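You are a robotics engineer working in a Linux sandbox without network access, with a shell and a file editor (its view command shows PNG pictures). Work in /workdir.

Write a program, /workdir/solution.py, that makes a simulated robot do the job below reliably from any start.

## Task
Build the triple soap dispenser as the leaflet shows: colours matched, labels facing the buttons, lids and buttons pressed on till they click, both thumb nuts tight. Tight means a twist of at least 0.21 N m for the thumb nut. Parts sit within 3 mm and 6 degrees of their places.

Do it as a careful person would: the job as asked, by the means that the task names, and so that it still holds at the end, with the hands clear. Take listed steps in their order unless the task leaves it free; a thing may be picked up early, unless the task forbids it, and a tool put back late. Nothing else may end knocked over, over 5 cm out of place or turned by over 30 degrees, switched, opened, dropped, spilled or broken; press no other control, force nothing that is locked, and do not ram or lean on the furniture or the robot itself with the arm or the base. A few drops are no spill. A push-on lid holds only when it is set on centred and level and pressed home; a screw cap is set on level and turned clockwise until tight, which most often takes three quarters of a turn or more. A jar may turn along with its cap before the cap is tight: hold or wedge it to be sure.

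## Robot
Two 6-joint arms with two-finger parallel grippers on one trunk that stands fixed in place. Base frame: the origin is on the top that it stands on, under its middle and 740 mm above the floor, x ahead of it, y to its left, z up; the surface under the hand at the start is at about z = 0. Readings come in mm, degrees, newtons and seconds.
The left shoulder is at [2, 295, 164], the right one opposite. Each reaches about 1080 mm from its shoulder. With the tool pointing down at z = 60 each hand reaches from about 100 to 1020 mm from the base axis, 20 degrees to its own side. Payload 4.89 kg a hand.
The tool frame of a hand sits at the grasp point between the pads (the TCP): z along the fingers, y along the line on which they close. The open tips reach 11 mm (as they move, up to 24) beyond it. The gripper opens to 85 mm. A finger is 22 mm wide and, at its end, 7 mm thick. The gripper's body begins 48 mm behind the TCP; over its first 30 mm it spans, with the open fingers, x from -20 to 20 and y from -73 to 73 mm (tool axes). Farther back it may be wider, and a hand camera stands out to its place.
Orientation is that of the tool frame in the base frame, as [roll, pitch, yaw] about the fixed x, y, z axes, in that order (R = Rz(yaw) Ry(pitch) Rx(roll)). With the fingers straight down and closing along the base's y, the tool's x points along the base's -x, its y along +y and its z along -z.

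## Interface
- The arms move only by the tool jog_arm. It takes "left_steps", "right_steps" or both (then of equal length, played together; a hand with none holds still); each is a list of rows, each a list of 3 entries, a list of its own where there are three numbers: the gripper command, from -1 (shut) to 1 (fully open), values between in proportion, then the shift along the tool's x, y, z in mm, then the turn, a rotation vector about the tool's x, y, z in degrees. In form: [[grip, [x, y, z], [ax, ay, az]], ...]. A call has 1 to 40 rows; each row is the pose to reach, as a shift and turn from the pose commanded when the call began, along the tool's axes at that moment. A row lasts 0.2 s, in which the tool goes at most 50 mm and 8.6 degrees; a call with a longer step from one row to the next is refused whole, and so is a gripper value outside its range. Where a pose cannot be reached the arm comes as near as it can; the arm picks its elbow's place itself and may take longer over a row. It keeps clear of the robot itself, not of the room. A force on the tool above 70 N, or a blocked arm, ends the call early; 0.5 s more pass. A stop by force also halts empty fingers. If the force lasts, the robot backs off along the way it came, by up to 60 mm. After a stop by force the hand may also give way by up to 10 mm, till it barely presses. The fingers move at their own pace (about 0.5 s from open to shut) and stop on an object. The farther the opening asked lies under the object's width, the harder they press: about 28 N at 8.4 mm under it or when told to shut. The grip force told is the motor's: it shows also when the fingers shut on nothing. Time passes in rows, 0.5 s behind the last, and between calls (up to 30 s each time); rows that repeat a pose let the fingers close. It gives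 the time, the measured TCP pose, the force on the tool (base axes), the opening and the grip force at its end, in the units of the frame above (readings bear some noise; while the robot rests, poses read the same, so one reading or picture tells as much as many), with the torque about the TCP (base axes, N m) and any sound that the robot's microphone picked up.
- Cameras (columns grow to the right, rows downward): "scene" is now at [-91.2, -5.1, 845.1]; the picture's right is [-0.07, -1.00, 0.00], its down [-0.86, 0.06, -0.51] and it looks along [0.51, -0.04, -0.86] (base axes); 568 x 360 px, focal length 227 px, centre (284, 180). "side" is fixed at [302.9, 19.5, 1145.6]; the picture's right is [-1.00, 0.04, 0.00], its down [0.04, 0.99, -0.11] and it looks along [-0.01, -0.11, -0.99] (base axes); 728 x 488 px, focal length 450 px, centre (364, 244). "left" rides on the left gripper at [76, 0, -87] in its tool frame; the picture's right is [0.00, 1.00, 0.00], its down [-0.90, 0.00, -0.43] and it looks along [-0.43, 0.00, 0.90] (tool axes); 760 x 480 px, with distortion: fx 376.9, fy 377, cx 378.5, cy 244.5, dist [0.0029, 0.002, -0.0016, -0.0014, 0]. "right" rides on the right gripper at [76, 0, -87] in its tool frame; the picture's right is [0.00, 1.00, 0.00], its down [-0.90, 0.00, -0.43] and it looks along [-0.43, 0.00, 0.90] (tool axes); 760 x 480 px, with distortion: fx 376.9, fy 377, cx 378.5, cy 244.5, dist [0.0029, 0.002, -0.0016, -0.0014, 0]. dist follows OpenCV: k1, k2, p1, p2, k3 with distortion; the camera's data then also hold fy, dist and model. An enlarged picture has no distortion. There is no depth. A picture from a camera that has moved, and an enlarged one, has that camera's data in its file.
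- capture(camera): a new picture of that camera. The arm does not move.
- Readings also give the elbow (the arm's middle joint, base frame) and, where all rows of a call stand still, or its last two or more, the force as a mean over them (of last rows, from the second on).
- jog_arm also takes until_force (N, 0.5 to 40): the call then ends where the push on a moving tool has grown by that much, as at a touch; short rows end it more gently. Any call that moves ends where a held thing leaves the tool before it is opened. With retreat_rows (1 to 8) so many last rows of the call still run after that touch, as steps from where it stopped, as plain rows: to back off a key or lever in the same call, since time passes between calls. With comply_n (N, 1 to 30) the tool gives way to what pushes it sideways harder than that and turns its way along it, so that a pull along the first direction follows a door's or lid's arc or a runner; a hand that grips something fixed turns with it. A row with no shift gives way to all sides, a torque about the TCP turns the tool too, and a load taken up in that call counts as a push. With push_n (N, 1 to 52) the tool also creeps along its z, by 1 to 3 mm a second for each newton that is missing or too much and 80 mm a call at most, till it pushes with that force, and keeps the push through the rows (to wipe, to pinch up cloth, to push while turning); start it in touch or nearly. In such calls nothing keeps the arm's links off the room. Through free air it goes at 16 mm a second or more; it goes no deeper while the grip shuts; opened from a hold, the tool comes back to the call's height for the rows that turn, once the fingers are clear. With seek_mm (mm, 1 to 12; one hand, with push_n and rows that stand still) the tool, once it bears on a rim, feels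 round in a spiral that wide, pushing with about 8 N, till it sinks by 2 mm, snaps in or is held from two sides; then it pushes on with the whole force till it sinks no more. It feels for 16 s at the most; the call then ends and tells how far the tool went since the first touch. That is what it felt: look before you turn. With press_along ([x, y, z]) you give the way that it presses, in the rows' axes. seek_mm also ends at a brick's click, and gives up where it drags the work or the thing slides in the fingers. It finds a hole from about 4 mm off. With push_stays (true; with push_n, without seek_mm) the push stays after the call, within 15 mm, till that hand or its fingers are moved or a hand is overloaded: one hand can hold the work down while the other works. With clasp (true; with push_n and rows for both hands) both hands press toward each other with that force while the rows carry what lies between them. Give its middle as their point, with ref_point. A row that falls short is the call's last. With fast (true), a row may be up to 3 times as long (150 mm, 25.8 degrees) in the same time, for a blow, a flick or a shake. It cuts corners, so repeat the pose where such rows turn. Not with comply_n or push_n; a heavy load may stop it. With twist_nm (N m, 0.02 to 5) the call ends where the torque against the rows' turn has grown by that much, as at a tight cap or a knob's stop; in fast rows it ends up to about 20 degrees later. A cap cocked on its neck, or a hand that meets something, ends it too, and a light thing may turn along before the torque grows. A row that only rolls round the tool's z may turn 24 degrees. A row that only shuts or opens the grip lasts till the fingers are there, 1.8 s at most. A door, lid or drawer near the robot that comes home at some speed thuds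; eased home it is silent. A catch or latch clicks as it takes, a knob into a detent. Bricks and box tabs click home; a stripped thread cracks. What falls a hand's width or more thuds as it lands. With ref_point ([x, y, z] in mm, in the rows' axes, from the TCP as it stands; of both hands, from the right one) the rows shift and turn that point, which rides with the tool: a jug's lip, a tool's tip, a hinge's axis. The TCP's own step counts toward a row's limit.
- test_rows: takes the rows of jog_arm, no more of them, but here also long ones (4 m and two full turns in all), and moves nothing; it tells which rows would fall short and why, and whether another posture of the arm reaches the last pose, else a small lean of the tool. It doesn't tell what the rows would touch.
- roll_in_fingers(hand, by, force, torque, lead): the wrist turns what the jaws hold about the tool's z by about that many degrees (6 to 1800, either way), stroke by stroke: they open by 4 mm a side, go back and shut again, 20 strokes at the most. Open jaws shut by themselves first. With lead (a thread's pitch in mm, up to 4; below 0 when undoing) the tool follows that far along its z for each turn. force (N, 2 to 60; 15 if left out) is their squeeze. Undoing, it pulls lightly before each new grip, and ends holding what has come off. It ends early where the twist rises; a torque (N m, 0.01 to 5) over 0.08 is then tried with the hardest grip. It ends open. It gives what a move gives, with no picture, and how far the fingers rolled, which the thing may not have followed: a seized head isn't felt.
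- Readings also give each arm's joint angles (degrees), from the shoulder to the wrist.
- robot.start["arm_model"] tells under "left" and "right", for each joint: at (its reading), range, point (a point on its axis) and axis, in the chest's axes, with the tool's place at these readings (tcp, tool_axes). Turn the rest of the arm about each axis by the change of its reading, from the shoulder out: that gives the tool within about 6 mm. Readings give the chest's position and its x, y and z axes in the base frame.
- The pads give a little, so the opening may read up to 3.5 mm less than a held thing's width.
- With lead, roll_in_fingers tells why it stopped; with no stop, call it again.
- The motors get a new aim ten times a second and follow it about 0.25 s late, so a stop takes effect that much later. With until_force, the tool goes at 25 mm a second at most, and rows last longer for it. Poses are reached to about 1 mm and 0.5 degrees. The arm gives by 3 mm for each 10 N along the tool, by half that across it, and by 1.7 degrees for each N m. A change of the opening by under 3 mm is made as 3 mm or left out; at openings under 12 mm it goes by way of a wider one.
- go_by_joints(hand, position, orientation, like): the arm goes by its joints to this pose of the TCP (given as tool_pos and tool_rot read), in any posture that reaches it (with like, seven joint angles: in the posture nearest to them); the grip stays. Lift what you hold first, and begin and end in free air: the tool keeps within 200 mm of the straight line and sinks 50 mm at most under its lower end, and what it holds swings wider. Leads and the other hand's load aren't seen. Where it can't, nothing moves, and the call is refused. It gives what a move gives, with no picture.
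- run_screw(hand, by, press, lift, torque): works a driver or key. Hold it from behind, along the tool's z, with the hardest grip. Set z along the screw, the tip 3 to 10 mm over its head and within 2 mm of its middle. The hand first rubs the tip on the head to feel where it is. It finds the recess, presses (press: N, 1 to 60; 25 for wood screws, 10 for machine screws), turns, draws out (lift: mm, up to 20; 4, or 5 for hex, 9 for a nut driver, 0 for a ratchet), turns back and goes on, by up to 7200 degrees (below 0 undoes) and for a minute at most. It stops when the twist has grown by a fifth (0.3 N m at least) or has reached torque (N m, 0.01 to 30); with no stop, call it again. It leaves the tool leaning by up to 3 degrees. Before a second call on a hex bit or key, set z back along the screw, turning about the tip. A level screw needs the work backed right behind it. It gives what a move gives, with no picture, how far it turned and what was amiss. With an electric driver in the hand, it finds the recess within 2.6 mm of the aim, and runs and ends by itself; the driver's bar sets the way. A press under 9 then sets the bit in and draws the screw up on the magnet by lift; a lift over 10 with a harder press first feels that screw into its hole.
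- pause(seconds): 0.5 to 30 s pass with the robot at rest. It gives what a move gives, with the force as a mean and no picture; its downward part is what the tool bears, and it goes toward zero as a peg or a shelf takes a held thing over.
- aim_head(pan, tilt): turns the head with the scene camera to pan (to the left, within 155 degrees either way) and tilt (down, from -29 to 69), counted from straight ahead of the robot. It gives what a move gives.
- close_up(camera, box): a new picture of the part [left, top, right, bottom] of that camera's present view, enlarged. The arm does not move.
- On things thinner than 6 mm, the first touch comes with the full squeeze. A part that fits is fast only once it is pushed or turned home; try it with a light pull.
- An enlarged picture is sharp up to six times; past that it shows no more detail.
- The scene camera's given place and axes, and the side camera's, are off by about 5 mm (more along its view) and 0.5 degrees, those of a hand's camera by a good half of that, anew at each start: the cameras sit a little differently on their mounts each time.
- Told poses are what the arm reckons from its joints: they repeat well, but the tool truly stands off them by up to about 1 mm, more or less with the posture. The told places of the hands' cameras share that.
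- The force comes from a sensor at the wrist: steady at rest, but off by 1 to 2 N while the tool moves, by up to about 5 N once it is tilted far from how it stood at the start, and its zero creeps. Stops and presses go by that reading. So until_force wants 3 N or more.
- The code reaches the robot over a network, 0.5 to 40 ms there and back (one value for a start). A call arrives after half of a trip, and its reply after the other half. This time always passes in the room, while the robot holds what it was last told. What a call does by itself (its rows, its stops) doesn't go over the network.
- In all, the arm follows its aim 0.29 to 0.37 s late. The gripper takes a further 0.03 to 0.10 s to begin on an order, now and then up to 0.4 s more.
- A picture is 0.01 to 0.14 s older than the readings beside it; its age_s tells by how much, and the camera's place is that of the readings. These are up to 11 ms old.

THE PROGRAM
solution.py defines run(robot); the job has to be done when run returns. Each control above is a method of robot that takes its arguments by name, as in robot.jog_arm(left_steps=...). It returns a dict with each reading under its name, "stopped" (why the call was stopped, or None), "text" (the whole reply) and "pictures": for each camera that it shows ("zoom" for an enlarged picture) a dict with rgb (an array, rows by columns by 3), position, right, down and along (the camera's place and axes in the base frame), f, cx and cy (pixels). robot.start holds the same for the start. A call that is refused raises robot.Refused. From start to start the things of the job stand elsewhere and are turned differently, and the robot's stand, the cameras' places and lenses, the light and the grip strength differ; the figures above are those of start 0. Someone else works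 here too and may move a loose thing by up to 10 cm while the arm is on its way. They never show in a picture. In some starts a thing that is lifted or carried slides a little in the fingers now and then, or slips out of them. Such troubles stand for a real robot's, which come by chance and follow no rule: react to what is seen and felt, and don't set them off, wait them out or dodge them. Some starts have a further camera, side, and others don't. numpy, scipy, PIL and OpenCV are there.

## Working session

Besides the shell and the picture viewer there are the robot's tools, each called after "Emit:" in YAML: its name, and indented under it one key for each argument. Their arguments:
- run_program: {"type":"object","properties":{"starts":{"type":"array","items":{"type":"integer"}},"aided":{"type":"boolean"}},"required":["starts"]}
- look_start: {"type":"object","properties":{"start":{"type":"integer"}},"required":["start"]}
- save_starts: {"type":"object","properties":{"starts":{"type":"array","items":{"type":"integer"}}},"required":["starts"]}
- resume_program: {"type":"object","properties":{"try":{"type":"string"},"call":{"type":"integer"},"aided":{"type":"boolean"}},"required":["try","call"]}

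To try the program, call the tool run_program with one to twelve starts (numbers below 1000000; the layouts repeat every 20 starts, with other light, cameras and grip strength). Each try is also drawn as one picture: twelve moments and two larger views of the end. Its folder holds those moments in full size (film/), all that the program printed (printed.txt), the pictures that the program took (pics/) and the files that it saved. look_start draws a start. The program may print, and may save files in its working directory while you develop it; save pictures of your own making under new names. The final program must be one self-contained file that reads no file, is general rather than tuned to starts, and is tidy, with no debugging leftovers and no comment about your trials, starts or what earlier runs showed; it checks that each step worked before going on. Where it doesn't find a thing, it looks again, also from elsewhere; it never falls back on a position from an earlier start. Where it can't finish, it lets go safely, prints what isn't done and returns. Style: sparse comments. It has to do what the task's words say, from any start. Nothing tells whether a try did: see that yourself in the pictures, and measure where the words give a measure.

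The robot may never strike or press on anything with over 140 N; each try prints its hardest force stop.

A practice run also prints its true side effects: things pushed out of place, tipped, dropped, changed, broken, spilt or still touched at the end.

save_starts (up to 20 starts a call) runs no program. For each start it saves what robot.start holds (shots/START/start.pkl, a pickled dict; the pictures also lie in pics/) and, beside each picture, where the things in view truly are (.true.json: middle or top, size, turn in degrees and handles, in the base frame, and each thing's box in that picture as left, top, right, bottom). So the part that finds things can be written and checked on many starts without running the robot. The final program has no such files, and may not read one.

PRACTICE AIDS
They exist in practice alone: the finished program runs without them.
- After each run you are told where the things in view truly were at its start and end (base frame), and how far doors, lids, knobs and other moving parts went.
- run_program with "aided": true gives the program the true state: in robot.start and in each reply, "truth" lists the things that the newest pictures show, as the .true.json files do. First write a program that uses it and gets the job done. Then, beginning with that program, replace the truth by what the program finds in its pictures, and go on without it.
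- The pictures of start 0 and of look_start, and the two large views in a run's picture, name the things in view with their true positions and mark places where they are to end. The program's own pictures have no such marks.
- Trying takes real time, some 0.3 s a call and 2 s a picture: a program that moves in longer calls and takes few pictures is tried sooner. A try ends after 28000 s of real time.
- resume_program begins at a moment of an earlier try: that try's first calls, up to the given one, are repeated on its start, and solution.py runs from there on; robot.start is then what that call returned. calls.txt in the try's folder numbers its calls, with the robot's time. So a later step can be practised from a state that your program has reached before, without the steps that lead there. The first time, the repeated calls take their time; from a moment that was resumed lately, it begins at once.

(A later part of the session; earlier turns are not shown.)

```bash
cd /workdir; cat > summ.py <<'E'
import json,pickle,glob
import numpy as np
for s in range(20):
    d=pickle.load(open(f'shots/{s}/start.pkl','rb'))
    t=json.load(open(f'shots/{s}/pics/000_scene.true.json'))
    print(s,list(d['pictures']),d['left_tool_pos'],d['right_tool_pos'],d['chest position'],d.get('head pan, tilt'),d['arm_model']['left']['point'][0],d['arm_model']['right']['point'][0])
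    print('    ',[(c,p['rgb'].shape[:2],p['f'],p['position'].round().tolist()) for c,p in d['pictures'].items()])
    o={}
    for th in t['things']: o.setdefault(th['name'].split()[-1],[]).append(th)
    print('    ',' | '.join(f"{k} {v[0]['size']} y{v[0]['yaw']:.0f} "+' '.join(f"({a['centre'][0]:.0f},{a['centre'][1]:.0f})" for a in v) for k,v in sorted(o.items())).replace('.0',''))
E
python3 summ.py
```

```text
0 ['scene', 'right', 'left', 'side'] [559.3, 43.6, 322.9] [438.9, -405.2, 366.2] [-0.2, -0.2, 164.0] [-4.2, 59.5] [60.0, 420.0, 0.0] [60.0, -420.0, 0.0]
     [('scene', (360, 568), 227.2, [-91.0, -5.0, 845.0]), ('right', (480, 760), 376.9, [362.0, -406.0, 453.0]), ('left', (480, 760), 376.9, [482.0, 44.0, 410.0]), ('side', (488, 728), 450.0, [303.0, 20.0, 1146.0])]
     bar [246, 26, 8] y-90 (485,-388) | button [40, 14, 25] y-90 (332,-473) (333,-387) | frame [250, 126, 195] y92 (364,-59) | lid [52, 52, 24] y-90 (409,-473) (410,-301) (410,-387) | nozzle [32, 32, 43] y-88 (368,310) (370,224) (373,138) | tank [52, 52, 72] y-88 (470,227) (473,141) (468,313) | valve [15, 15, 31] y-88 (283,307) (285,221) (288,135)
1 ['scene', 'right', 'left', 'side'] [516.5, 218.1, 311.5] [604.8, -402.4, 361.0] [-0.0, -0.0, 164.2] None [60.0, 420.0, 0.0] [60.0, -420.0, 0.0]
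     [('scene', (360, 568), 422.1, [80.0, 97.0, 1137.0]), ('right', (480, 760), 376.9, [528.0, -404.0, 447.0]), ('left', (480, 760), 376.9, [440.0, 219.0, 399.0]), ('side', (488, 728), 632.7, [300.0, -374.0, 1474.0])]
     bar [246, 26, 8] y-87 (487,-344) | button [40, 14, 25] y-87 (339,-437) (335,-351) | frame [250, 126, 195] y-14 (345,-36) | lid [52, 52, 24] y-87 (415,-433) (408,-261) (412,-347) | nozzle [32, 32, 43] y-93 (374,414) (370,328) (365,242) | tank [52, 52, 72] y-93 (469,323) (465,237) (474,409) | valve [15, 15, 31] y-93 (289,418) (285,332) (280,246)
2 ['scene', 'right', 'left', 'side'] [541.2, 149.0, 298.0] [619.4, -246.5, 279.7] [-0.0, 0.0, 164.0] None [60.0, 420.0, 0.0] [60.0, -420.0, 0.0]
     [('scene', (360, 568), 408.4, [116.0, 170.0, 1101.0]), ('right', (480, 760), 376.9, [543.0, -247.0, 366.0]), ('left', (480, 760), 376.9, [464.0, 150.0, 385.0]), ('side', (488, 728), 670.4, [218.0, -320.0, 1451.0])]
     bar [246, 26, 8] y-93 (461,-317) | button [40, 14, 25] y-93 (304,-395) (309,-309) | frame [250, 126, 195] y103 (334,3) | lid [52, 52, 24] y-93 (381,-399) (390,-227) (386,-313) | nozzle [32, 32, 43] y-89 (358,387) (360,301) (361,215) | tank [52, 52, 72] y-89 (460,303) (461,217) (458,389) | valve [15, 15, 31] y-89 (273,385) (275,299) (276,214)
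3 ['scene', 'right', 'left', 'side'] [577.8, 293.2, 328.1] [520.1, -209.6, 309.6] [0.1, 0.0, 164.1] None [60.0, 420.0, 0.0] [60.0, -420.0, 0.0]
     [('scene', (360, 568), 372.8, [100.0, 271.0, 1088.0]), ('right', (480, 760), 376.9, [443.0, -210.0, 396.0]), ('left', (480, 760), 376.9, [501.0, 294.0, 415.0]), ('side', (488, 728), 670.4, [-78.0, -272.0, 1414.0])]
     bar [246, 26, 8] y-82 (481,-290) | button [40, 14, 25] y-82 (342,-395) (331,-310) | frame [250, 126, 195] y33 (370,19) | lid [52, 52, 24] y-82 (418,-385) (396,-215) (407,-300) | nozzle [32, 32, 43] y-93 (359,389) (355,303) (350,217) | tank [52, 52, 72] y-93 (454,298) (450,212) (459,384) | valve [15, 15, 31] y-93 (274,394) (270,308) (265,222)
4 ['scene', 'right', 'left', 'side'] [527.4, 191.4, 366.2] [581.5, -395.5, 379.8] [-0.0, 0.1, 164.1] None [60.0, 420.0, 0.0] [60.0, -420.0, 0.0]
     [('scene', (360, 568), 317.1, [43.0, 100.0, 1142.0]), ('right', (480, 760), 376.9, [505.0, -396.0, 466.0]), ('left', (480, 760), 376.9, [451.0, 192.0, 453.0]), ('side', (488, 728), 490.3, [366.0, -421.0, 1111.0])]
     bar [246, 26, 8] y-100 (472,-384) | button [40, 14, 25] y-100 (308,-443) (322,-358) | frame [250, 126, 195] y-95 (416,-34) | lid [52, 52, 24] y-100 (384,-456) (413,-286) (398,-371) | nozzle [32, 32, 43] y-100 (353,373) (338,288) (323,203) | tank [52, 52, 72] y-100 (437,270) (422,186) (452,355) | valve [15, 15, 31] y-100 (270,387) (255,303) (240,218)
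5 ['scene', 'right', 'left', 'side'] [544.0, 138.3, 285.0] [443.0, -345.6, 306.6] [-0.1, -0.0, 164.2] None [60.0, 420.0, 0.0] [60.0, -420.0, 0.0]
     [('scene', (360, 568), 478.4, [-36.0, -115.0, 1114.0]), ('right', (480, 760), 376.9, [366.0, -347.0, 393.0]), ('left', (480, 760), 376.9, [467.0, 139.0, 372.0]), ('side', (488, 728), 670.4, [436.0, 19.0, 1500.0])]
     bar [246, 26, 8] y-88 (443,-341) | button [40, 14, 25] y-88 (295,-433) (291,-347) | frame [250, 126, 195] y-17 (323,-40) | lid [52, 52, 24] y-88 (372,-430) (365,-258) (368,-344) | nozzle [32, 32, 43] y-88 (298,370) (300,284) (303,198) | tank [52, 52, 72] y-88 (400,287) (403,201) (398,373) | valve [15, 15, 31] y-88 (213,368) (215,282) (218,196)
6 ['scene', 'right', 'left', 'side'] [539.3, 156.5, 334.5] [490.1, -273.0, 345.9] [0.1, 0.1, 163.9] [-10.1, 62.4] [60.0, 420.0, 0.0] [60.0, -420.0, 0.0]
     [('scene', (360, 568), 269.5, [-95.0, -12.0, 841.0]), ('right', (480, 760), 376.9, [413.0, -274.0, 432.0]), ('left', (480, 760), 376.9, [462.0, 157.0, 421.0]), ('side', (488, 728), 532.8, [156.0, -143.0, 1147.0])]
     bar [246, 26, 8] y-87 (430,-347) | button [40, 14, 25] y-87 (283,-441) (278,-355) | frame [250, 126, 195] y85 (356,-60) | lid [52, 52, 24] y-87 (360,-437) (350,-265) (355,-351) | nozzle [32, 32, 43] y-95 (302,359) (295,273) (287,187) | tank [52, 52, 72] y-95 (394,264) (387,179) (402,350) | valve [15, 15, 31] y-95 (218,366) (210,281) (203,195)
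7 ['scene', 'right', 'left', 'side'] [546.9, 231.6, 299.1] [646.7, -388.7, 291.5] [-0.0, 0.0, 163.8] [0.5, 60.8] [60.0, 420.0, 0.0] [60.0, -420.0, 0.0]
     [('scene', (360, 568), 217.0, [-93.0, 1.0, 844.0]), ('right', (480, 760), 376.9, [570.0, -390.0, 378.0]), ('left', (480, 760), 376.9, [470.0, 232.0, 386.0]), ('side', (488, 728), 471.5, [272.0, -74.0, 1166.0])]
     bar [246, 26, 8] y-91 (438,-301) | button [40, 14, 25] y-91 (285,-386) (286,-300) | frame [250, 126, 195] y172 (324,-25) | lid [52, 52, 24] y-91 (362,-386) (364,-214) (363,-300) | nozzle [32, 32, 43] y-87 (291,375) (296,290) (301,204) | tank [52, 52, 72] y-87 (396,295) (401,209) (391,381) | valve [15, 15, 31] y-87 (206,371) (211,285) (216,199)
8 ['scene', 'right', 'left', 'side'] [460.0, 117.4, 376.0] [563.1, -379.7, 366.1] [0.1, -0.0, 163.9] None [60.0, 420.0, 0.0] [60.0, -420.0, 0.0]
     [('scene', (360, 568), 367.0, [-10.0, 20.0, 1081.0]), ('right', (480, 760), 376.9, [486.0, -381.0, 452.0]), ('left', (480, 760), 376.9, [383.0, 118.0, 463.0]), ('side', (488, 728), 658.1, [366.0, -363.0, 1433.0])]
     bar [246, 26, 8] y-86 (464,-297) | button [40, 14, 25] y-86 (318,-393) (313,-307) | frame [250, 126, 195] y-159 (350,-31) | lid [52, 52, 24] y-86 (395,-388) (383,-216) (389,-302) | nozzle [32, 32, 43] y-94 (353,348) (346,263) (339,177) | tank [52, 52, 72] y-94 (446,255) (439,169) (452,341) | valve [15, 15, 31] y-94 (268,355) (261,269) (255,183)
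9 ['scene', 'right', 'left', 'side'] [534.1, 171.6, 289.5] [552.2, -326.5, 378.2] [-0.0, 0.1, 164.0] None [60.0, 420.0, 0.0] [60.0, -420.0, 0.0]
     [('scene', (360, 568), 366.0, [49.0, 257.0, 1074.0]), ('right', (480, 760), 376.9, [474.0, -328.0, 464.0]), ('left', (480, 760), 376.9, [457.0, 172.0, 377.0]), ('side', (488, 728), 581.6, [343.0, -218.0, 1487.0])]
     bar [246, 26, 8] y-87 (456,-336) | button [40, 14, 25] y-87 (308,-429) (304,-343) | frame [250, 126, 195] y34 (368,-38) | lid [52, 52, 24] y-87 (385,-426) (377,-254) (381,-340) | nozzle [32, 32, 43] y-100 (369,369) (355,284) (340,199) | tank [52, 52, 72] y-100 (453,267) (438,182) (468,352) | valve [15, 15, 31] y-100 (286,383) (271,299) (256,214)
10 ['scene', 'right', 'left', 'side'] [517.9, 217.5, 339.4] [518.0, -215.5, 314.9] [0.2, -0.1, 163.8] None [60.0, 420.0, 0.0] [60.0, -420.0, 0.0]
     [('scene', (360, 568), 395.9, [10.0, 31.0, 1141.0]), ('right', (480, 760), 376.9, [441.0, -216.0, 401.0]), ('left', (480, 760), 376.9, [441.0, 218.0, 426.0]), ('side', (488, 728), 670.4, [494.0, -141.0, 1481.0])]
     bar [246, 26, 8] y-90 (413,-311) | button [40, 14, 25] y-90 (260,-396) (261,-310) | frame [250, 126, 195] y-169 (297,-18) | lid [52, 52, 24] y-90 (337,-397) (338,-225) (338,-311) | nozzle [32, 32, 43] y-95 (291,426) (283,340) (276,254) | tank [52, 52, 72] y-95 (383,331) (375,245) (390,417) | valve [15, 15, 31] y-95 (206,433) (198,347) (191,262)
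11 ['scene', 'right', 'left', 'side'] [535.1, 167.4, 337.3] [512.9, -227.1, 283.9] [0.0, -0.1, 164.0] None [60.0, 420.0, 0.0] [60.0, -420.0, 0.0]
     [('scene', (360, 568), 489.8, [-7.0, -200.0, 1082.0]), ('right', (480, 760), 376.9, [436.0, -228.0, 370.0]), ('left', (480, 760), 376.9, [458.0, 168.0, 424.0]), ('side', (488, 728), 619.5, [256.0, 175.0, 1488.0])]
     bar [246, 26, 8] y-76 (464,-295) | button [40, 14, 25] y-76 (339,-416) (317,-333) | frame [250, 126, 195] y-16 (346,-4) | lid [52, 52, 24] y-76 (413,-397) (370,-231) (392,-314) | nozzle [32, 32, 43] y-82 (322,380) (333,295) (345,210) | tank [52, 52, 72] y-82 (432,309) (444,223) (421,394) | valve [15, 15, 31] y-82 (238,369) (249,284) (261,199)
12 ['scene', 'right', 'left', 'side'] [568.5, 252.5, 365.4] [497.7, -258.3, 344.4] [0.0, 0.0, 163.9] [1.1, 57.3] [60.0, 420.0, 0.0] [60.0, -420.0, 0.0]
     [('scene', (360, 568), 231.3, [-88.0, 1.0, 848.0]), ('right', (480, 760), 376.9, [421.0, -259.0, 431.0]), ('left', (480, 760), 376.9, [492.0, 253.0, 452.0]), ('side', (488, 728), 439.0, [298.0, 166.0, 1162.0])]
     bar [246, 26, 8] y-94 (466,-329) | button [40, 14, 25] y-94 (308,-404) (314,-318) (320,-233) | frame [250, 126, 195] y-21 (382,14) | lid [52, 52, 24] y-94 (385,-409) (397,-238) (391,-324) | nozzle [32, 32, 43] y-94 (370,432) (364,346) (358,261) | tank [52, 52, 72] y-94 (463,339) (457,253) (470,425) | valve [15, 15, 31] y-94 (285,438) (279,352)
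13 ['scene', 'right', 'left', 'side'] [521.8, 206.9, 365.9] [602.7, -291.1, 331.0] [0.2, -0.1, 164.2] None [60.0, 420.0, 0.0] [60.0, -420.0, 0.0]
     [('scene', (360, 568), 464.4, [31.0, -36.0, 1089.0]), ('right', (480, 760), 376.9, [526.0, -292.0, 417.0]), ('left', (480, 760), 376.9, [445.0, 207.0, 453.0]), ('side', (488, 728), 670.4, [411.0, -421.0, 1402.0])]
     bar [246, 26, 8] y-86 (489,-256) | button [40, 14, 25] y-86 (344,-353) (337,-268) | frame [250, 126, 195] y32 (381,19) | lid [52, 52, 24] y-86 (421,-347) (407,-176) (414,-262) | nozzle [32, 32, 43] y-92 (369,405) (366,319) (364,233) | tank [52, 52, 72] y-92 (466,316) (464,230) (469,402) | valve [15, 15, 31] y-92 (284,407) (281,321) (279,235)
14 ['scene', 'right', 'left', 'side'] [535.7, 165.5, 332.6] [510.2, -233.5, 352.4] [0.2, -0.1, 164.0] None [60.0, 420.0, 0.0] [60.0, -420.0, 0.0]
     [('scene', (360, 568), 447.4, [56.0, -200.0, 1098.0]), ('right', (480, 760), 376.9, [433.0, -234.0, 439.0]), ('left', (480, 760), 376.9, [459.0, 166.0, 420.0]), ('side', (488, 728), 670.4, [16.0, 296.0, 1431.0])]
     bar [246, 26, 8] y-79 (472,-283) | button [40, 14, 25] y-79 (340,-397) (323,-313) | frame [250, 126, 195] y-170 (345,46) | lid [52, 52, 24] y-79 (415,-382) (381,-213) (398,-298) | nozzle [32, 32, 43] y-89 (318,371) (320,285) (322,199) | tank [52, 52, 72] y-89 (420,287) (422,201) (418,373) | valve [15, 15, 31] y-89 (233,370) (235,284) (237,198)
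15 ['scene', 'right', 'left', 'side'] [556.8, 68.0, 343.1] [513.3, -413.8, 385.3] [-0.0, -0.1, 164.1] None [60.0, 420.0, 0.0] [60.0, -420.0, 0.0]
     [('scene', (360, 568), 396.5, [514.0, -215.0, 1118.0]), ('right', (480, 760), 376.9, [436.0, -415.0, 472.0]), ('left', (480, 760), 376.9, [480.0, 69.0, 430.0]), ('side', (488, 728), 670.4, [-98.0, -304.0, 1445.0])]
     bar [246, 26, 8] y-87 (433,-371) | button [40, 14, 25] y-87 (285,-463) (281,-377) | frame [250, 126, 195] y83 (336,-45) | lid [52, 52, 24] y-87 (362,-460) (354,-288) (358,-374) | nozzle [32, 32, 43] y-85 (270,353) (277,267) (284,181) | tank [52, 52, 72] y-85 (377,275) (384,190) (369,361) | valve [15, 15, 31] y-85 (185,345) (192,260) (200,174)
16 ['scene', 'right', 'left', 'side'] [515.2, 222.7, 328.7] [619.1, -288.6, 347.7] [0.0, 0.1, 163.9] None [60.0, 420.0, 0.0] [60.0, -420.0, 0.0]
     [('scene', (360, 568), 361.8, [-36.0, 71.0, 1061.0]), ('right', (480, 760), 376.9, [542.0, -290.0, 434.0]), ('left', (480, 760), 376.9, [438.0, 224.0, 415.0]), ('side', (488, 728), 478.7, [395.0, -351.0, 1061.0])]
     bar [246, 26, 8] y-83 (478,-279) | button [40, 14, 25] y-83 (338,-383) (327,-298) | frame [250, 126, 195] y136 (360,11) | lid [52, 52, 24] y-83 (415,-374) (393,-203) (404,-288) | nozzle [32, 32, 43] y-94 (368,392) (362,306) (357,220) | tank [52, 52, 72] y-94 (462,299) (457,213) (468,385) | valve [15, 15, 31] y-94 (283,397) (278,312) (272,226)
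17 ['scene', 'right', 'left', 'side'] [460.7, 114.5, 385.2] [504.9, -244.3, 359.4] [0.1, -0.1, 164.1] None [60.0, 420.0, 0.0] [60.0, -420.0, 0.0]
     [('scene', (360, 568), 412.7, [28.0, -297.0, 1110.0]), ('right', (480, 760), 376.9, [428.0, -245.0, 446.0]), ('left', (480, 760), 376.9, [384.0, 115.0, 472.0]), ('side', (488, 728), 631.0, [206.0, 145.0, 1512.0])]
     bar [246, 26, 8] y-87 (434,-332) | button [40, 14, 25] y-87 (287,-427) (282,-341) | frame [250, 126, 195] y-85 (295,-21) | lid [52, 52, 24] y-87 (364,-422) (354,-250) (359,-336) | nozzle [32, 32, 43] y-90 (291,388) (291,302) (290,216) | tank [52, 52, 72] y-90 (391,302) (390,216) (391,388) | valve [15, 15, 31] y-90 (206,389) (206,303) (205,217)
18 ['scene', 'right', 'left', 'side'] [587.8, 156.8, 299.9] [505.2, -399.6, 352.3] [0.1, 0.0, 164.2] None [60.0, 420.0, 0.0] [60.0, -420.0, 0.0]
     [('scene', (360, 568), 421.5, [34.0, -221.0, 1091.0]), ('right', (480, 760), 376.9, [428.0, -401.0, 439.0]), ('left', (480, 760), 376.9, [511.0, 157.0, 387.0]), ('side', (488, 728), 455.8, [459.0, 211.0, 1091.0])]
     bar [246, 26, 8] y-88 (440,-348) | button [40, 14, 25] y-88 (292,-440) (288,-354) | frame [250, 126, 195] y48 (315,-46) | lid [52, 52, 24] y-88 (369,-437) (361,-265) (365,-351) | nozzle [32, 32, 43] y-90 (326,351) (326,265) (326,179) | tank [52, 52, 72] y-90 (426,265) (426,179) (426,351) | valve [15, 15, 31] y-90 (241,351) (241,265) (241,179)
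19 ['scene', 'right', 'left', 'side'] [549.9, 111.6, 297.5] [471.7, -304.3, 376.0] [0.0, -0.0, 164.0] None [60.0, 420.0, 0.0] [60.0, -420.0, 0.0]
     [('scene', (360, 568), 481.7, [-23.0, -153.0, 1068.0]), ('right', (480, 760), 376.9, [395.0, -305.0, 463.0]), ('left', (480, 760), 376.9, [473.0, 112.0, 384.0]), ('side', (488, 728), 620.2, [380.0, 84.0, 1463.0])]
     bar [246, 26, 8] y-87 (488,-328) | button [40, 14, 25] y-87 (340,-421) (336,-335) | frame [250, 126, 195] y-161 (338,-70) | lid [52, 52, 24] y-87 (417,-417) (409,-245) (413,-331) | nozzle [32, 32, 43] y-97 (359,291) (349,206) (338,120) | tank [52, 52, 72] y-97 (448,193) (437,108) (459,279) | valve [15, 15, 31] y-97 (275,301) (264,216) (254,131)
```

View /workdir/pics/m_side0.png

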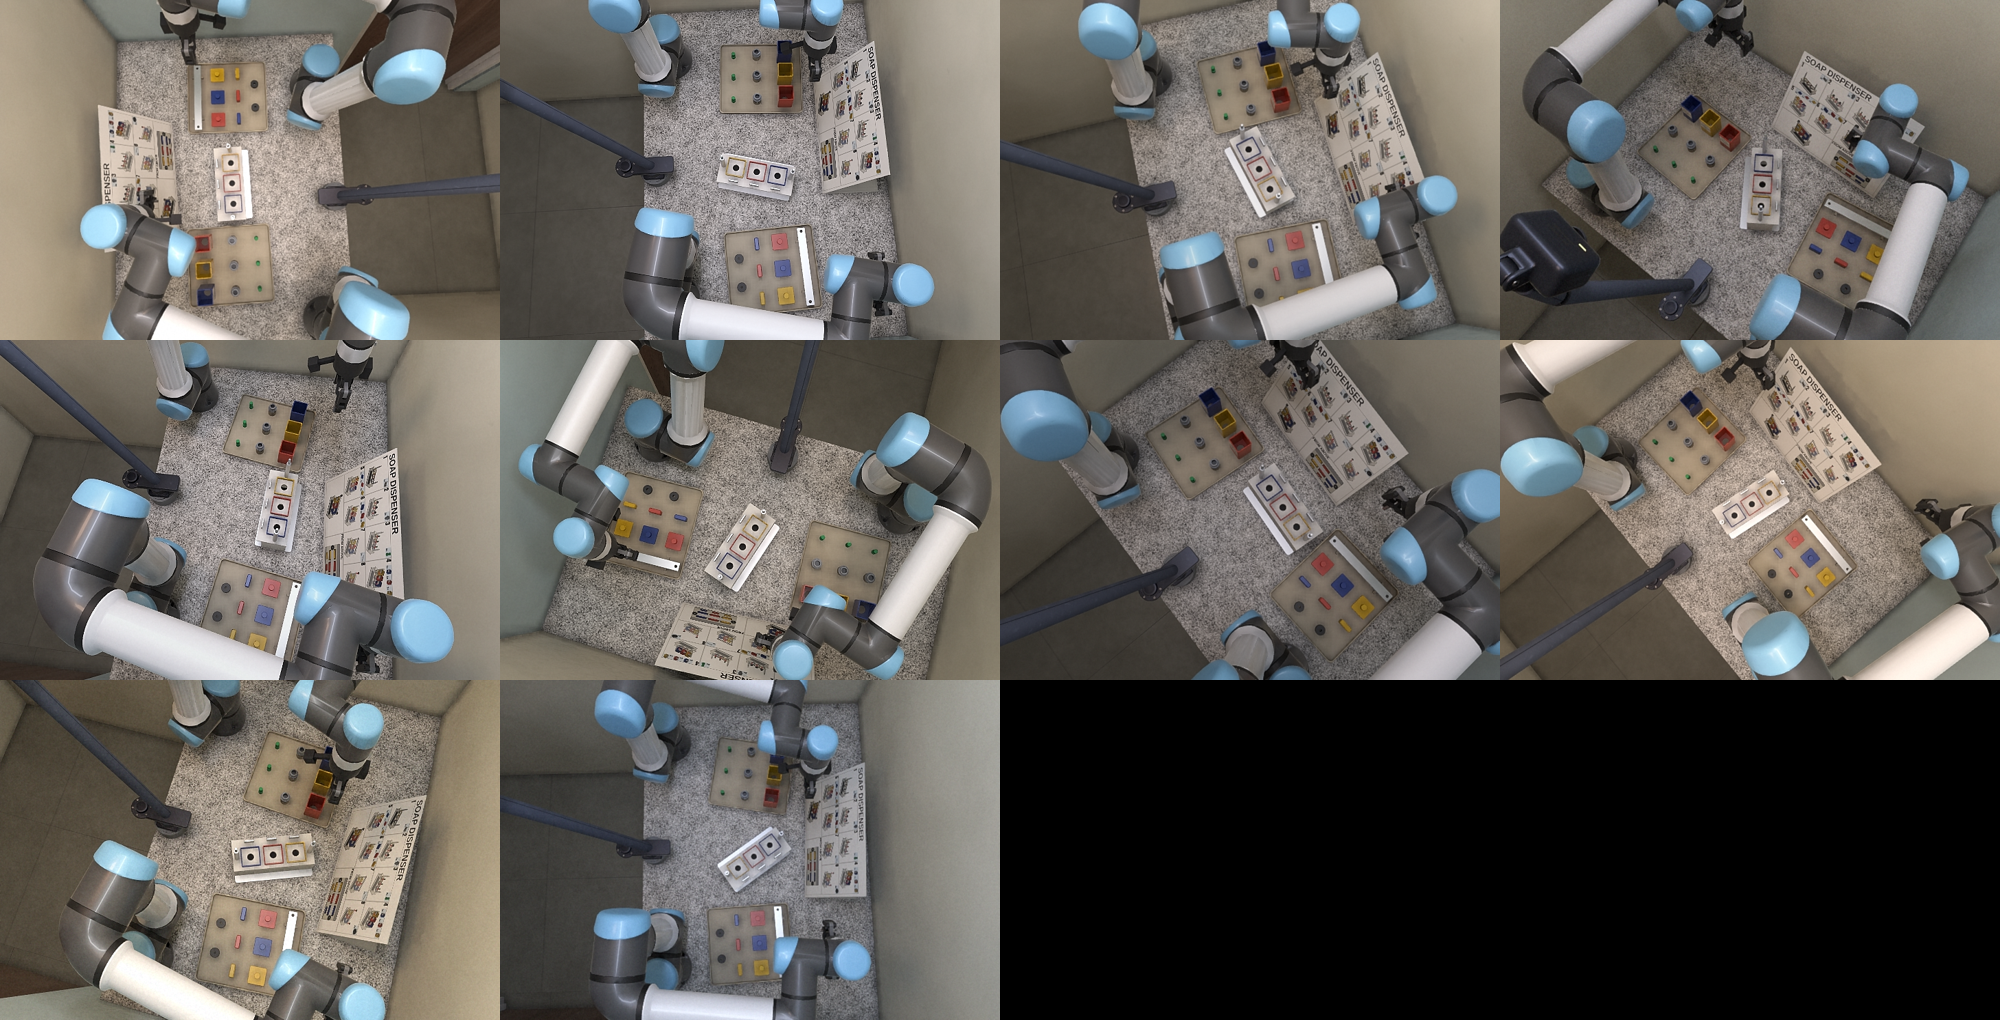

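View /workdir/pics/m_scene1.png

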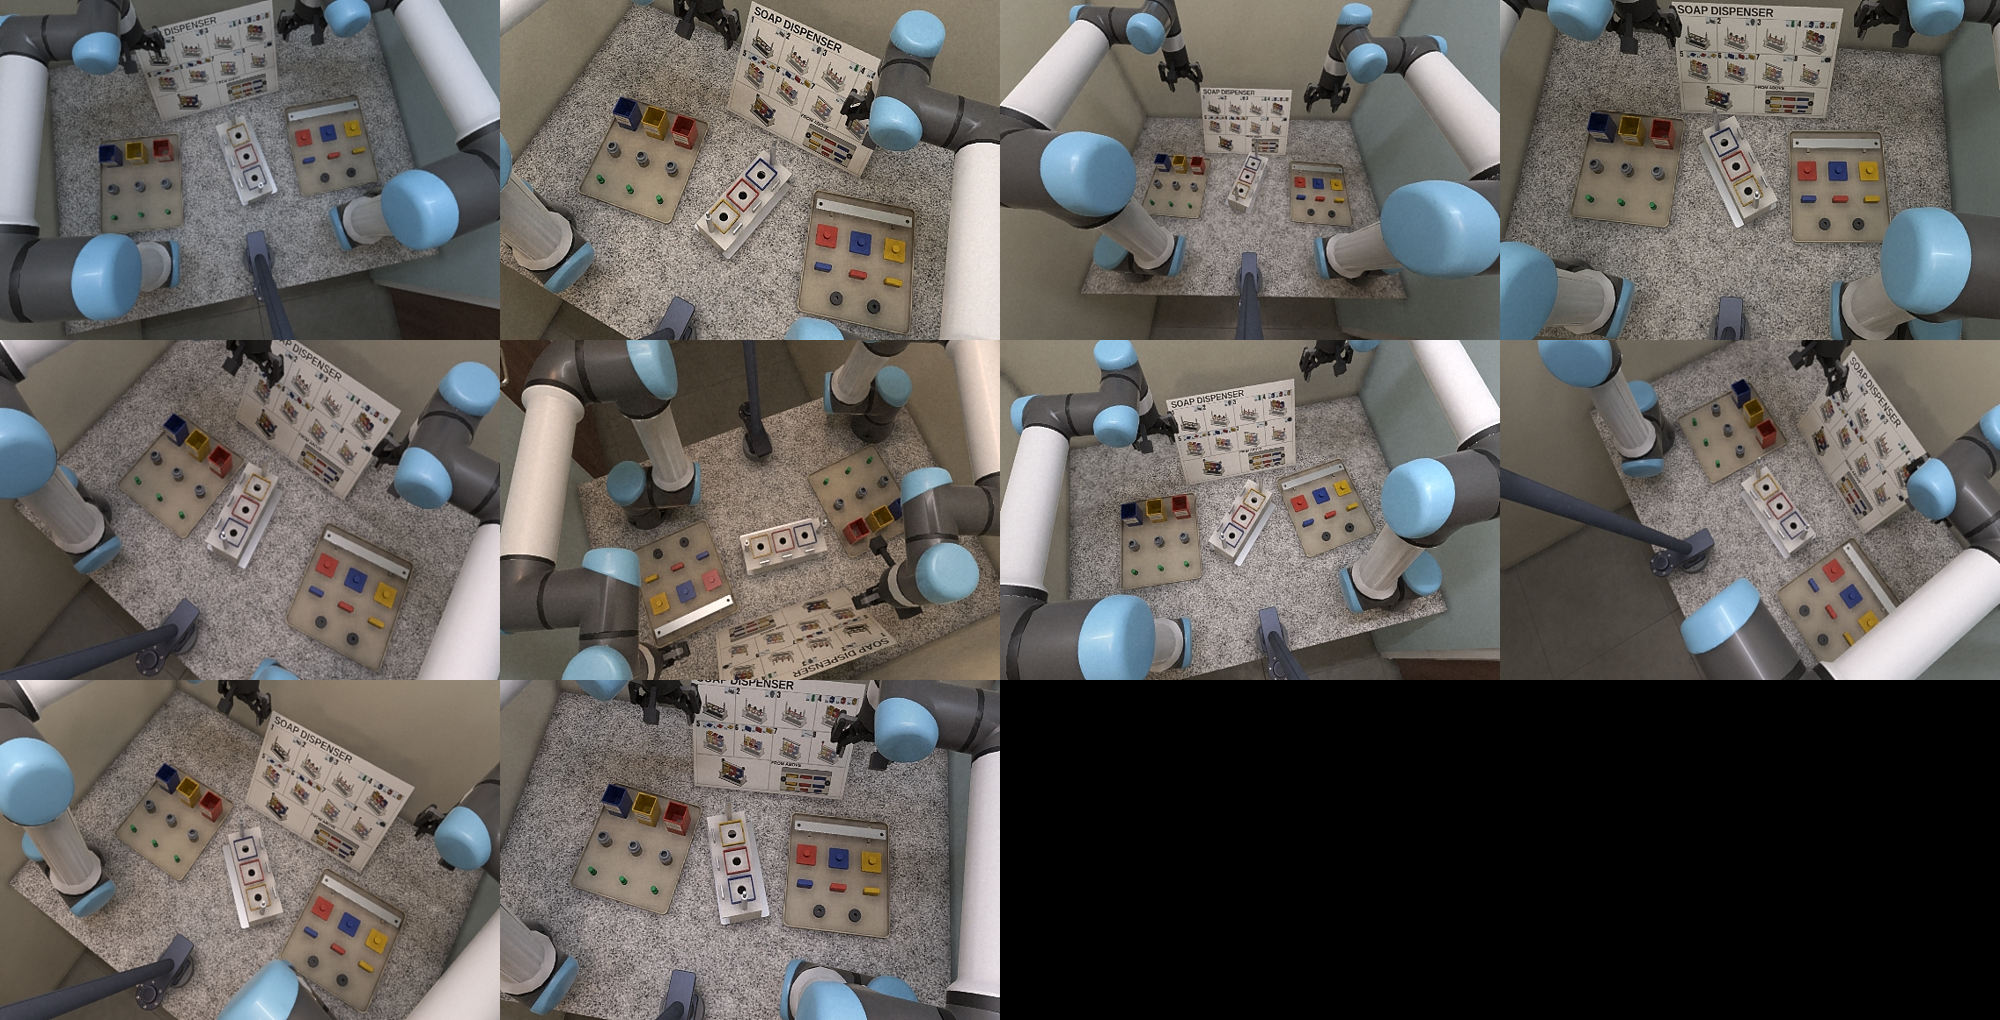

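```bash
cd /workdir; cat > lib0.py <<'E'
import numpy as np, json
from scipy.spatial.transform import Rotation as Rot
def rpy(a): return Rot.from_euler('xyz',a,degrees=True).as_matrix()
def Rz(a): return Rot.from_euler('z',a,degrees=True).as_matrix()
def Ry(a): return Rot.from_euler('y',a,degrees=True).as_matrix()
DOWN=np.diag([-1.,1,-1])
def down(yaw=0,tilt=0): return Rz(yaw)@DOWN@Ry(tilt)
CAM=np.array([76.,0,-87])
class Arm:
    def __init__(s,robot,side):
        s.r=robot;s.side=side;s.last=robot.start;s.grip=1.
    @property
    def p(s): return np.array(s.last[s.side+'_tool_pos'])
    @property
    def R(s): return rpy(s.last[s.side+'_tool_rot'])
    def jog(s,rows,**k):
        s.last=s.r.jog_arm(**{s.side+'_steps':rows},**k); return s.last
    def move(s,p,R=None,step=40,**k):
        R=s.R if R is None else R
        d=s.R.T@(np.array(p)-s.p); rv=Rot.from_matrix(s.R.T@R).as_rotvec(degrees=True)
        n=int(max(np.linalg.norm(d)/step,np.linalg.norm(rv)/8))+1
        return s.jog([[s.grip,(d*i/n).tolist(),(rv*i/n).tolist()] for i in range(1,n+1)],**k)
    def look(s,target,dist,yaw,tilt):
        R=down(yaw,tilt); al=R@np.array([-.43,0,.903])
        return s.move(np.array(target)-al*dist-R@CAM,R)
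E
cat lib0.py > solution.py; cat >> solution.py <<'E'
def run(robot):
    L=Arm(robot,'left');R=Arm(robot,'right')
    print([a for a in dir(robot) if not a.startswith('_')])
    print(robot.start.get('truth'))
    r=L.move([480,0,400]); print(r['text']); print({k:(v if k not in('pictures','text','truth') else list(v)[:5]) for k,v in r.items()})
    r=L.look([680,-80,220],380,0,-20); print(r['text'])
    robot.capture(camera='left')
    for box in ([130,0,380,160],[380,0,630,160],[130,140,380,300],[380,140,630,300]):
        r=robot.close_up(camera='left',box=box)
    print(r['text'], {k:v for k,v in r['pictures']['zoom'].items() if k!='rgb'}, r['pictures']['zoom']['rgb'].shape)
    L.move([420,-59,330],down(0,25)); robot.capture(camera='left')
    L.move([440,-59,260],down(0,25)); robot.capture(camera='left')
    L.move([280,-59,260],down(0,-15)); robot.capture(camera='left')
    L.move([250,-59,160],down(0,-30)); robot.capture(camera='left')
    L.move([280,-59,300],down(0,0))
    L.move([364,80,300],down(-90,0)); robot.capture(camera='left')
    L.move([420,-30,260],down(-160,-10)); robot.capture(camera='left')
    print(L.last['text'])
    L.move([364,80,300],down(-90,0))
    L.move([420,224,200],down(0,20)); robot.capture(camera='left')
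    L.move([300,224,120],down(0,-10)); robot.capture(camera='left')
    L.move([250,224,70],down(0,-25)); robot.capture(camera='left')
    r=robot.close_up(camera='left',box=[220,100,540,300])
    L.move([300,224,250],down(0,0))
    R.move([420,-387,200],down(0,20)); robot.capture(camera='right')
    R.move([300,-387,120],down(0,-10)); r=robot.capture(camera='right')
    print(r.get('truth'))
    R.move([290,-387,90],down(0,15)); r=robot.capture(camera='right')
    R.move([420,-387,250],down(0,0))
E
```

```text
(no output)
```

Emit:
run_program:
  starts: [0]
  aided: true

```text
start 0: the program ran to its end; ended at 33 s after 36 calls; force stops 0; side effects: none; picture: runs/002_start0/film.png
truly, at the start (base frame, mm): dispenser frame middle [364.0, -59.0, 97.0], turned 92.0 degrees; dispenser nozzle middle [368.0, 310.0, 26.0], turned -88.0 degrees; rubber valve middle [283.0, 307.0, 20.0], turned -88.0 degrees; soap tank middle [470.0, 227.0, 40.0], turned -88.0 degrees; dispenser nozzle middle [370.0, 224.0, 26.0], turned -88.0 degrees; rubber valve middle [285.0, 221.0, 20.0], turned -88.0 degrees; soap tank middle [473.0, 141.0, 40.0], turned -88.0 degrees; dispenser nozzle middle [373.0, 138.0, 26.0], turned -88.0 degrees; rubber valve middle [288.0, 135.0, 20.0], turned -88.0 degrees; soap tank middle [468.0, 313.0, 40.0], turned -88.0 degrees; lock bar middle [485.0, -388.0, 17.0], turned -90.0 degrees; tank lid middle [409.0, -473.0, 16.0], turned -90.0 degrees; push button middle [332.0, -473.0, 17.0], turned -90.0 degrees; tank lid middle [410.0, -301.0, 16.0], turned -90.0 degrees; push button middle [333.0, -387.0, 17.0], turned -90.0 degrees; tank lid middle [410.0, -387.0, 16.0], turned -90.0 degrees
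truly, at the end (base frame, mm): dispenser frame middle [364.0, -59.0, 97.0], turned 92.0 degrees; dispenser nozzle middle [368.0, 310.0, 26.0], turned -88.0 degrees; rubber valve middle [283.0, 307.0, 20.0], turned -88.0 degrees; soap tank middle [470.0, 227.0, 40.0], turned -88.0 degrees; dispenser nozzle middle [370.0, 224.0, 26.0], turned -88.0 degrees; rubber valve middle [285.0, 221.0, 20.0], turned -88.0 degrees; soap tank middle [473.0, 141.0, 40.0], turned -88.0 degrees; dispenser nozzle middle [373.0, 138.0, 26.0], turned -88.0 degrees; rubber valve middle [288.0, 135.0, 20.0], turned -88.0 degrees; soap tank middle [468.0, 313.0, 40.0], turned -88.0 degrees; lock bar middle [485.0, -388.0, 17.0], turned -90.0 degrees; tank lid middle [409.0, -473.0, 16.0], turned -90.0 degrees; push button middle [332.0, -473.0, 17.0], turned -90.0 degrees; tank lid middle [410.0, -301.0, 16.0], turned -90.0 degrees; push button middle [333.0, -387.0, 17.0], turned -90.0 degrees; tank lid middle [410.0, -387.0, 16.0], turned -90.0 degrees
ight_joint angles: [-18.5, -18.5, 0.0, 102.5, 83.9, 89.9, -18.5]
right_elbow: [-66.2, -371.1, 567.0]
left joints allow a turn about the tool's z of: [50.0, -300.0]
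chest position: [-0.2, -0.2, 164.0]
chest axes: [[1.0, 0.0, 0.0], [0.0, 1.0, 0.0], [0.0, 0.0, 1.0]]
head pan, tilt: [-4.2, 59.5]
[{'name': 'dispenser frame', 'centre': [364.0, -59.0, 97.0], 'size': [250.0, 126.0, 195.0], 'yaw': 92.0, 'tilt': 0, 'foot_top_z': [0.0, 195.0]}, {'name': 'dispenser nozzle', 'centre': [368.0, 310.0, 26.0], 'size': [32.0, 32.0, 43.0], 'yaw': -88.0, 'tilt': 0, 'foot_top_z': [4.0, 47.0]}, {'name': 'rubber valve', 'centre': [283.0, 307.0, 20.0], 'size': [15.0, 15.0, 31.0], 'yaw': -88.0, 'tilt': 0, 'foot_top_z': [4.0, 35.0]}, {'name': 'soap tank', 'centre': [470.0, 227.0, 40.0], 'size': [52.0, 52.0, 72.0], 'yaw': -88.0, 'tilt': 0, 'foot_top_z': [4.0, 76.0]}, {'name': 'dispenser nozzle', 'centre': [370.0, 224.0, 26.0], 'size': [32.0, 32.0, 43.0], 'yaw': -88.0, 'tilt': 0, 'foot_top_z': [4.0, 47.0]}, {'name': 'rubber valve', 'centre': [285.0, 221.0, 20.0], 'size': [15.0, 15.0, 31.0], 'yaw': -88.0, 'tilt': 0, 'foot_top_z': [4.0, 35.0]}, {'name': 'soap tank', 'centre': [473.0, 141.0, 40.0], 'size': [52.0, 52.0, 72.0], 'yaw': -88.0, 'tilt': 0, 'foot_top_z': [4.0, 76.0]}, {'name': 'dispenser nozzle', 'centre': [373.0, 138.0, 26.0], 'size': [32.0, 32.0, 43.0], 'yaw': -88.0, 'tilt': 0, 'foot_top_z': [4.0, 47.0]}, {'name': 'rubber valve', 'centre': [288.0, 135.0, 20.0], 'size': [15.0, 15.0, 31.0], 'yaw': -88.0, 'tilt': 0, 'foot_top_z': [4.0, 35.0]}, {'name': 'soap tank', 'centre': [468.0, 313.0, 40.0], 'size': [52.0, 52.0, 72.0], 'yaw': -88.0, 'tilt': 0, 'foot_top_z': [4.0, 76.0]}, {'name': 'lock bar', 'centre': [485.0, -388.0, 17.0], 'size': [246.0, 26.0, 8.0], 'yaw': -90.0, 'tilt': 0, 'foot_top_z': [13.0, 21.0]}, {'name': 'tank lid', 'centre': [409.0, -473.0, 16.0], 'size': [52.0, 52.0, 24.0], 'yaw': -90.0, 'tilt': 0, 'foot_top_z': [4.0, 28.0]}, {'name': 'push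 button', 'centre': [332.0, -473.0, 17.0], 'size': [40.0, 14.0, 25.0], 'yaw': -90.0, 'tilt': 0, 'foot_top_z': [4.0, 29.0]}, {'name': 'tank lid', 'centre': [410.0, -301.0, 16.0], 'size': [52.0, 52.0, 24.0], 'yaw': -90.0, 'tilt': 0, 'foot_top_z': [4.0, 28.0]}, {'name': 'push button', 'centre': [333.0, -387.0, 17.0], 'size': [40.0, 14.0, 25.0], 'yaw': -90.0, 'tilt': 0, 'foot_top_z': [4.0, 29.0]}, {'name': 'tank lid', 'centre': [410.0, -387.0, 16.0], 'size': [52.0, 52.0, 24.0], 'yaw': -90.0, 'tilt': 0, 'foot_top_z': [4.0, 28.0]}]
```

```bash
cd /workdir; ls runs/002_start0 runs/002_start0/pics; cut -c1-900 runs/002_start0/printed.txt | grep -v '^chest\|^right_' | head -70; cat runs/002_start0/calls.txt | cut -c1-150
```

```text
runs/002_start0:
calls.txt
film
film.png
pics
printed.txt
solution.py

runs/002_start0/pics:
000_left.json
000_left.png
000_right.json
000_right.png
000_scene.json
000_scene.png
000_side.json
000_side.png
003_left.json
003_left.png
004_zoom.json
004_zoom.png
005_zoom.json
005_zoom.png
006_zoom.json
006_zoom.png
007_zoom.json
007_zoom.png
009_left.json
009_left.png
012_left.json
012_left.png
014_left.json
014_left.png
016_left.json
016_left.png
020_left.json
020_left.png
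022_left.json
022_left.png
026_left.json
026_left.png
028_left.json
028_left.png
031_left.json
031_left.png
032_zoom.json
032_zoom.png
035_right.json
035_right.png
037_right.json
037_right.png
040_right.json
040_right.png
['Refused', 'start']
[{'name': 'dispenser frame', 'centre': [364.0, -59.0, 97.0], 'size': [250.0, 126.0, 195.0], 'yaw': 92.0, 'tilt': 0, 'foot_top_z': [0.0, 195.0]}, {'name': 'dispenser nozzle', 'centre': [368.0, 310.0, 26.0], 'size': [32.0, 32.0, 43.0], 'yaw': -88.0, 'tilt': 0, 'foot_top_z': [4.0, 47.0]}, {'name': 'rubber valve', 'centre': [283.0, 307.0, 20.0], 'size': [15.0, 15.0, 31.0], 'yaw': -88.0, 'tilt': 0, 'foot_top_z': [4.0, 35.0]}, {'name': 'soap tank', 'centre': [470.0, 227.0, 40.0], 'size': [52.0, 52.0, 72.0], 'yaw': -88.0, 'tilt': 0, 'foot_top_z': [4.0, 76.0]}, {'name': 'dispenser nozzle', 'centre': [370.0, 224.0, 26.0], 'size': [32.0, 32.0, 43.0], 'yaw': -88.0, 'tilt': 0, 'foot_top_z': [4.0, 47.0]}, {'name': 'rubber valve', 'centre': [285.0, 221.0, 20.0], 'size': [15.0, 15.0, 31.0], 'yaw': -88.0, 'tilt': 0, 'foot_top_z': [4.0, 35.0]}, {'name': 'soap tank', 'centre': [473.0, 141.0, 40.0], 'size'
clock: 1.4
left_tool_pos: [479.3, 0.1, 400.0]
left_tool_rot: [-180.0, 0.1, -180.0]
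left_contact_force: [0.6, 0.4, -0.1]
left_ft_torque: [-0.05, 0.1, 0.0]
left_opening: 85.0
left_grasp_force: 0.1
left_joint angles: [32.0, 12.3, 0.0, 68.5, 80.9, 90.1, 32.0]
left_elbow: [133.0, 366.0, 578.8]
left joints allow a turn about the tool's z of: [200.0, -140.0]
head pan, tilt: [-4.2, 59.5]
{'stopped': None, 'text': ['c', 'l', 'o', 'c', 'k'], 'clock': 1.4, 'left_tool_pos': [479.3, 0.1, 400.0], 'left_tool_rot': [-180.0, 0.1, -180.0], 'left_contact_force': [0.6, 0.4, -0.1], 'left_ft_torque': [-0.05, 0.1, 0.0], 'left_opening': 85.0, 'left_grasp_force': 0.1, 'left_joint angles': [32.0, 12.3, 0.0, 68.5, 80.9, 90.1, 32.0], 'left_elbow': [133.0, 366.0, 578.8], 'right_tool_pos': [438.9, -405.2, 366.2], 'right_tool_rot': [179.9, 0.0, 180.0], 'right_contact_force': [-0.1, -0.5, -0.2], 'right_ft_torque': [0.07, -0.01, 0.0], 'right_opening': 85.0, 'right_grasp_force': 0.1, 'right_joint angles': [-18.5, -18.5, 0.0, 102.5, 83.9, 89.9, -18.5], 'right_elbow': [-66.0, -370.9, 567.0], "left joints allow a turn about the tool's z of": [200.0, -140.0], 'chest position': [-0.2, -0.2, 164.0], 'chest axes': [[1.0, 0.0, 0.0], [0.0, 1.0, 0.0], [0.0, 0.0, 1.0]], 'head pan, tilt': [-4.2, 59.5], 'trut
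clock: 2.6
left_tool_pos: [510.8, -79.9, 431.1]
left_tool_rot: [179.8, 19.8, -180.0]
left_contact_force: [-0.9, 0.2, -0.1]
left_ft_torque: [0.01, -0.13, -0.04]
left_opening: 85.0
left_grasp_force: 0.0
left_joint angles: [41.2, 16.9, 0.0, 64.0, 96.0, 103.0, 39.5]
left_elbow: [148.1, 333.0, 571.0]
left joints allow a turn about the tool's z of: [210.0, -130.0]
head pan, tilt: [-4.2, 59.5]
2.99 times; it has an f, cx and cy of its own {'position': array([409. , -79.8, 486.6]), 'right': array([-6.e-04,  1.e+00,  3.e-03]), 'down': array([ 0.7036, -0.0017,  0.7106]), 'along': array([ 0.7106,  0.0026, -0.7036]), 'f': 1127.7, 'cx': 0.9, 'cy': 312.0, 'age_s': 0.042} (479, 760, 3)
clock: 16.5
left_tool_pos: [419.7, -30.2, 260.4]
left_tool_rot: [179.8, 10.0, 20.0]
left_contact_force: [-0.2, 0.5, 0.3]
left_ft_torque: [-0.07, -0.01, 0.02]
left_opening: 85.0
left_grasp_force: 0.0
left_joint angles: [34.4, 12.2, 0.0, 88.2, 94.7, 81.8, -126.1]
left_elbow: [130.1, 363.9, 578.9]
left joints allow a turn about the tool's z of: [50.0, -300.0]
head pan, tilt: [-4.2, 59.5]
[{'name': 'dispenser frame', 'centre': [364.0, -59.0, 97.0], 'size': [250.0, 126.0, 195.0], 'yaw': 92.0, 'tilt': 0, 'foot_top_z': [0.0, 195.0]}, {'name': 'dispenser nozzle', 'centre': [368.0, 310.0, 26.0], 'size': [32.0, 32.0, 43.0], 'yaw': -88.0, 'tilt': 0, 'foot_top_z': [4.0, 47.0]}, {'name': 'rubber valve', 'centre': [283.0, 307.0, 20.0], 'size': [15.0, 15.0, 31.0], 'yaw': -88.0, 'tilt': 0, 'foot_top_z': [4.0, 35.0]}, {'name': 'soap tank', 'centre': [470.0, 227.0, 40.0], 'size': [52.0, 52.0, 72.0], 'yaw': -88.0, 'tilt': 0, 'foot_top_z': [4.0, 76.0]}, {'name': 'dispenser nozzle', 'centre': [370.0, 224.0, 26.0], 'size': [32.0, 32.0, 43.0], 'yaw': -88.0, 'tilt': 0, 'foot_top_z': [4.0, 47.0]}, {'name': 'rubber valve', 'centre':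 [285.0, 221.0, 20.0], 'size': [15.0, 15.0, 31.0], 'yaw': -88.0, 'tilt': 0, 'foot_top_z': [4.0, 35.0]}, {'name': 'soap tank', 'centre': [473.0, 141.0, 40.0], 'size'
1 1.4 s jog_arm
2 2.6 s jog_arm
3 2.6 s capture
4 2.7 s close_up
5 2.7 s close_up
6 2.8 s close_up
7 2.8 s close_up
8 4.9 s jog_arm
9 4.9 s capture
10 6.0 s jog_arm
11 6.0 s capture
12 8.0 s jog_arm
13 8.0 s capture
14 9.3 s jog_arm
15 9.3 s capture
16 10.9 s jog_arm
17 14.0 s jog_arm
18 14.0 s capture
19 16.5 s jog_arm
20 16.6 s capture
21 19.1 s jog_arm
22 22.1 s jog_arm
23 22.2 s capture
24 23.8 s jog_arm
25 23.8 s capture
26 24.9 s jog_arm
27 24.9 s capture
28 24.9 s close_up
29 26.6 s jog_arm
30 28.3 s jog_arm
31 28.3 s capture
32 29.8 s jog_arm
33 29.8 s capture
34 31.3 s jog_arm
35 31.4 s capture
36 33.3 s jog_arm
```

```bash
cd /workdir; cat > mont.py <<'E'
import sys
from PIL import Image
# usage: mont.py out cols rot scale files...
out,cols,rot,sc=sys.argv[1],int(sys.argv[2]),int(sys.argv[3]),float(sys.argv[4])
ims=[Image.open(f).convert('RGB').rotate(rot) for f in sys.argv[5:]]
ims=[i.resize((int(i.width*sc),int(i.height*sc)),Image.LANCZOS) for i in ims]
w=max(i.width for i in ims);h=max(i.height for i in ims)
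W=Image.new('RGB',(w*cols,h*((len(ims)+cols-1)//cols)))
for k,i in enumerate(ims): W.paste(i,((k%cols)*w,(k//cols)*h))
W.save(out)
E
P=runs/002_start0/pics; python3 mont.py pics/a.png 2 180 1 $P/007_zoom.png $P/006_zoom.png $P/005_zoom.png $P/004_zoom.png; python3 mont.py pics/b.png 2 180 1 $P/009_left.png $P/012_left.png $P/014_left.png $P/016_left.png $P/020_left.png $P/022_left.png;  python3 mont.py pics/c.png 2 180 1 $P/026_left.png $P/028_left.png $P/031_left.png $P/035_right.png $P/037_right.png $P/040_right.png
```

```text
(no output)
```

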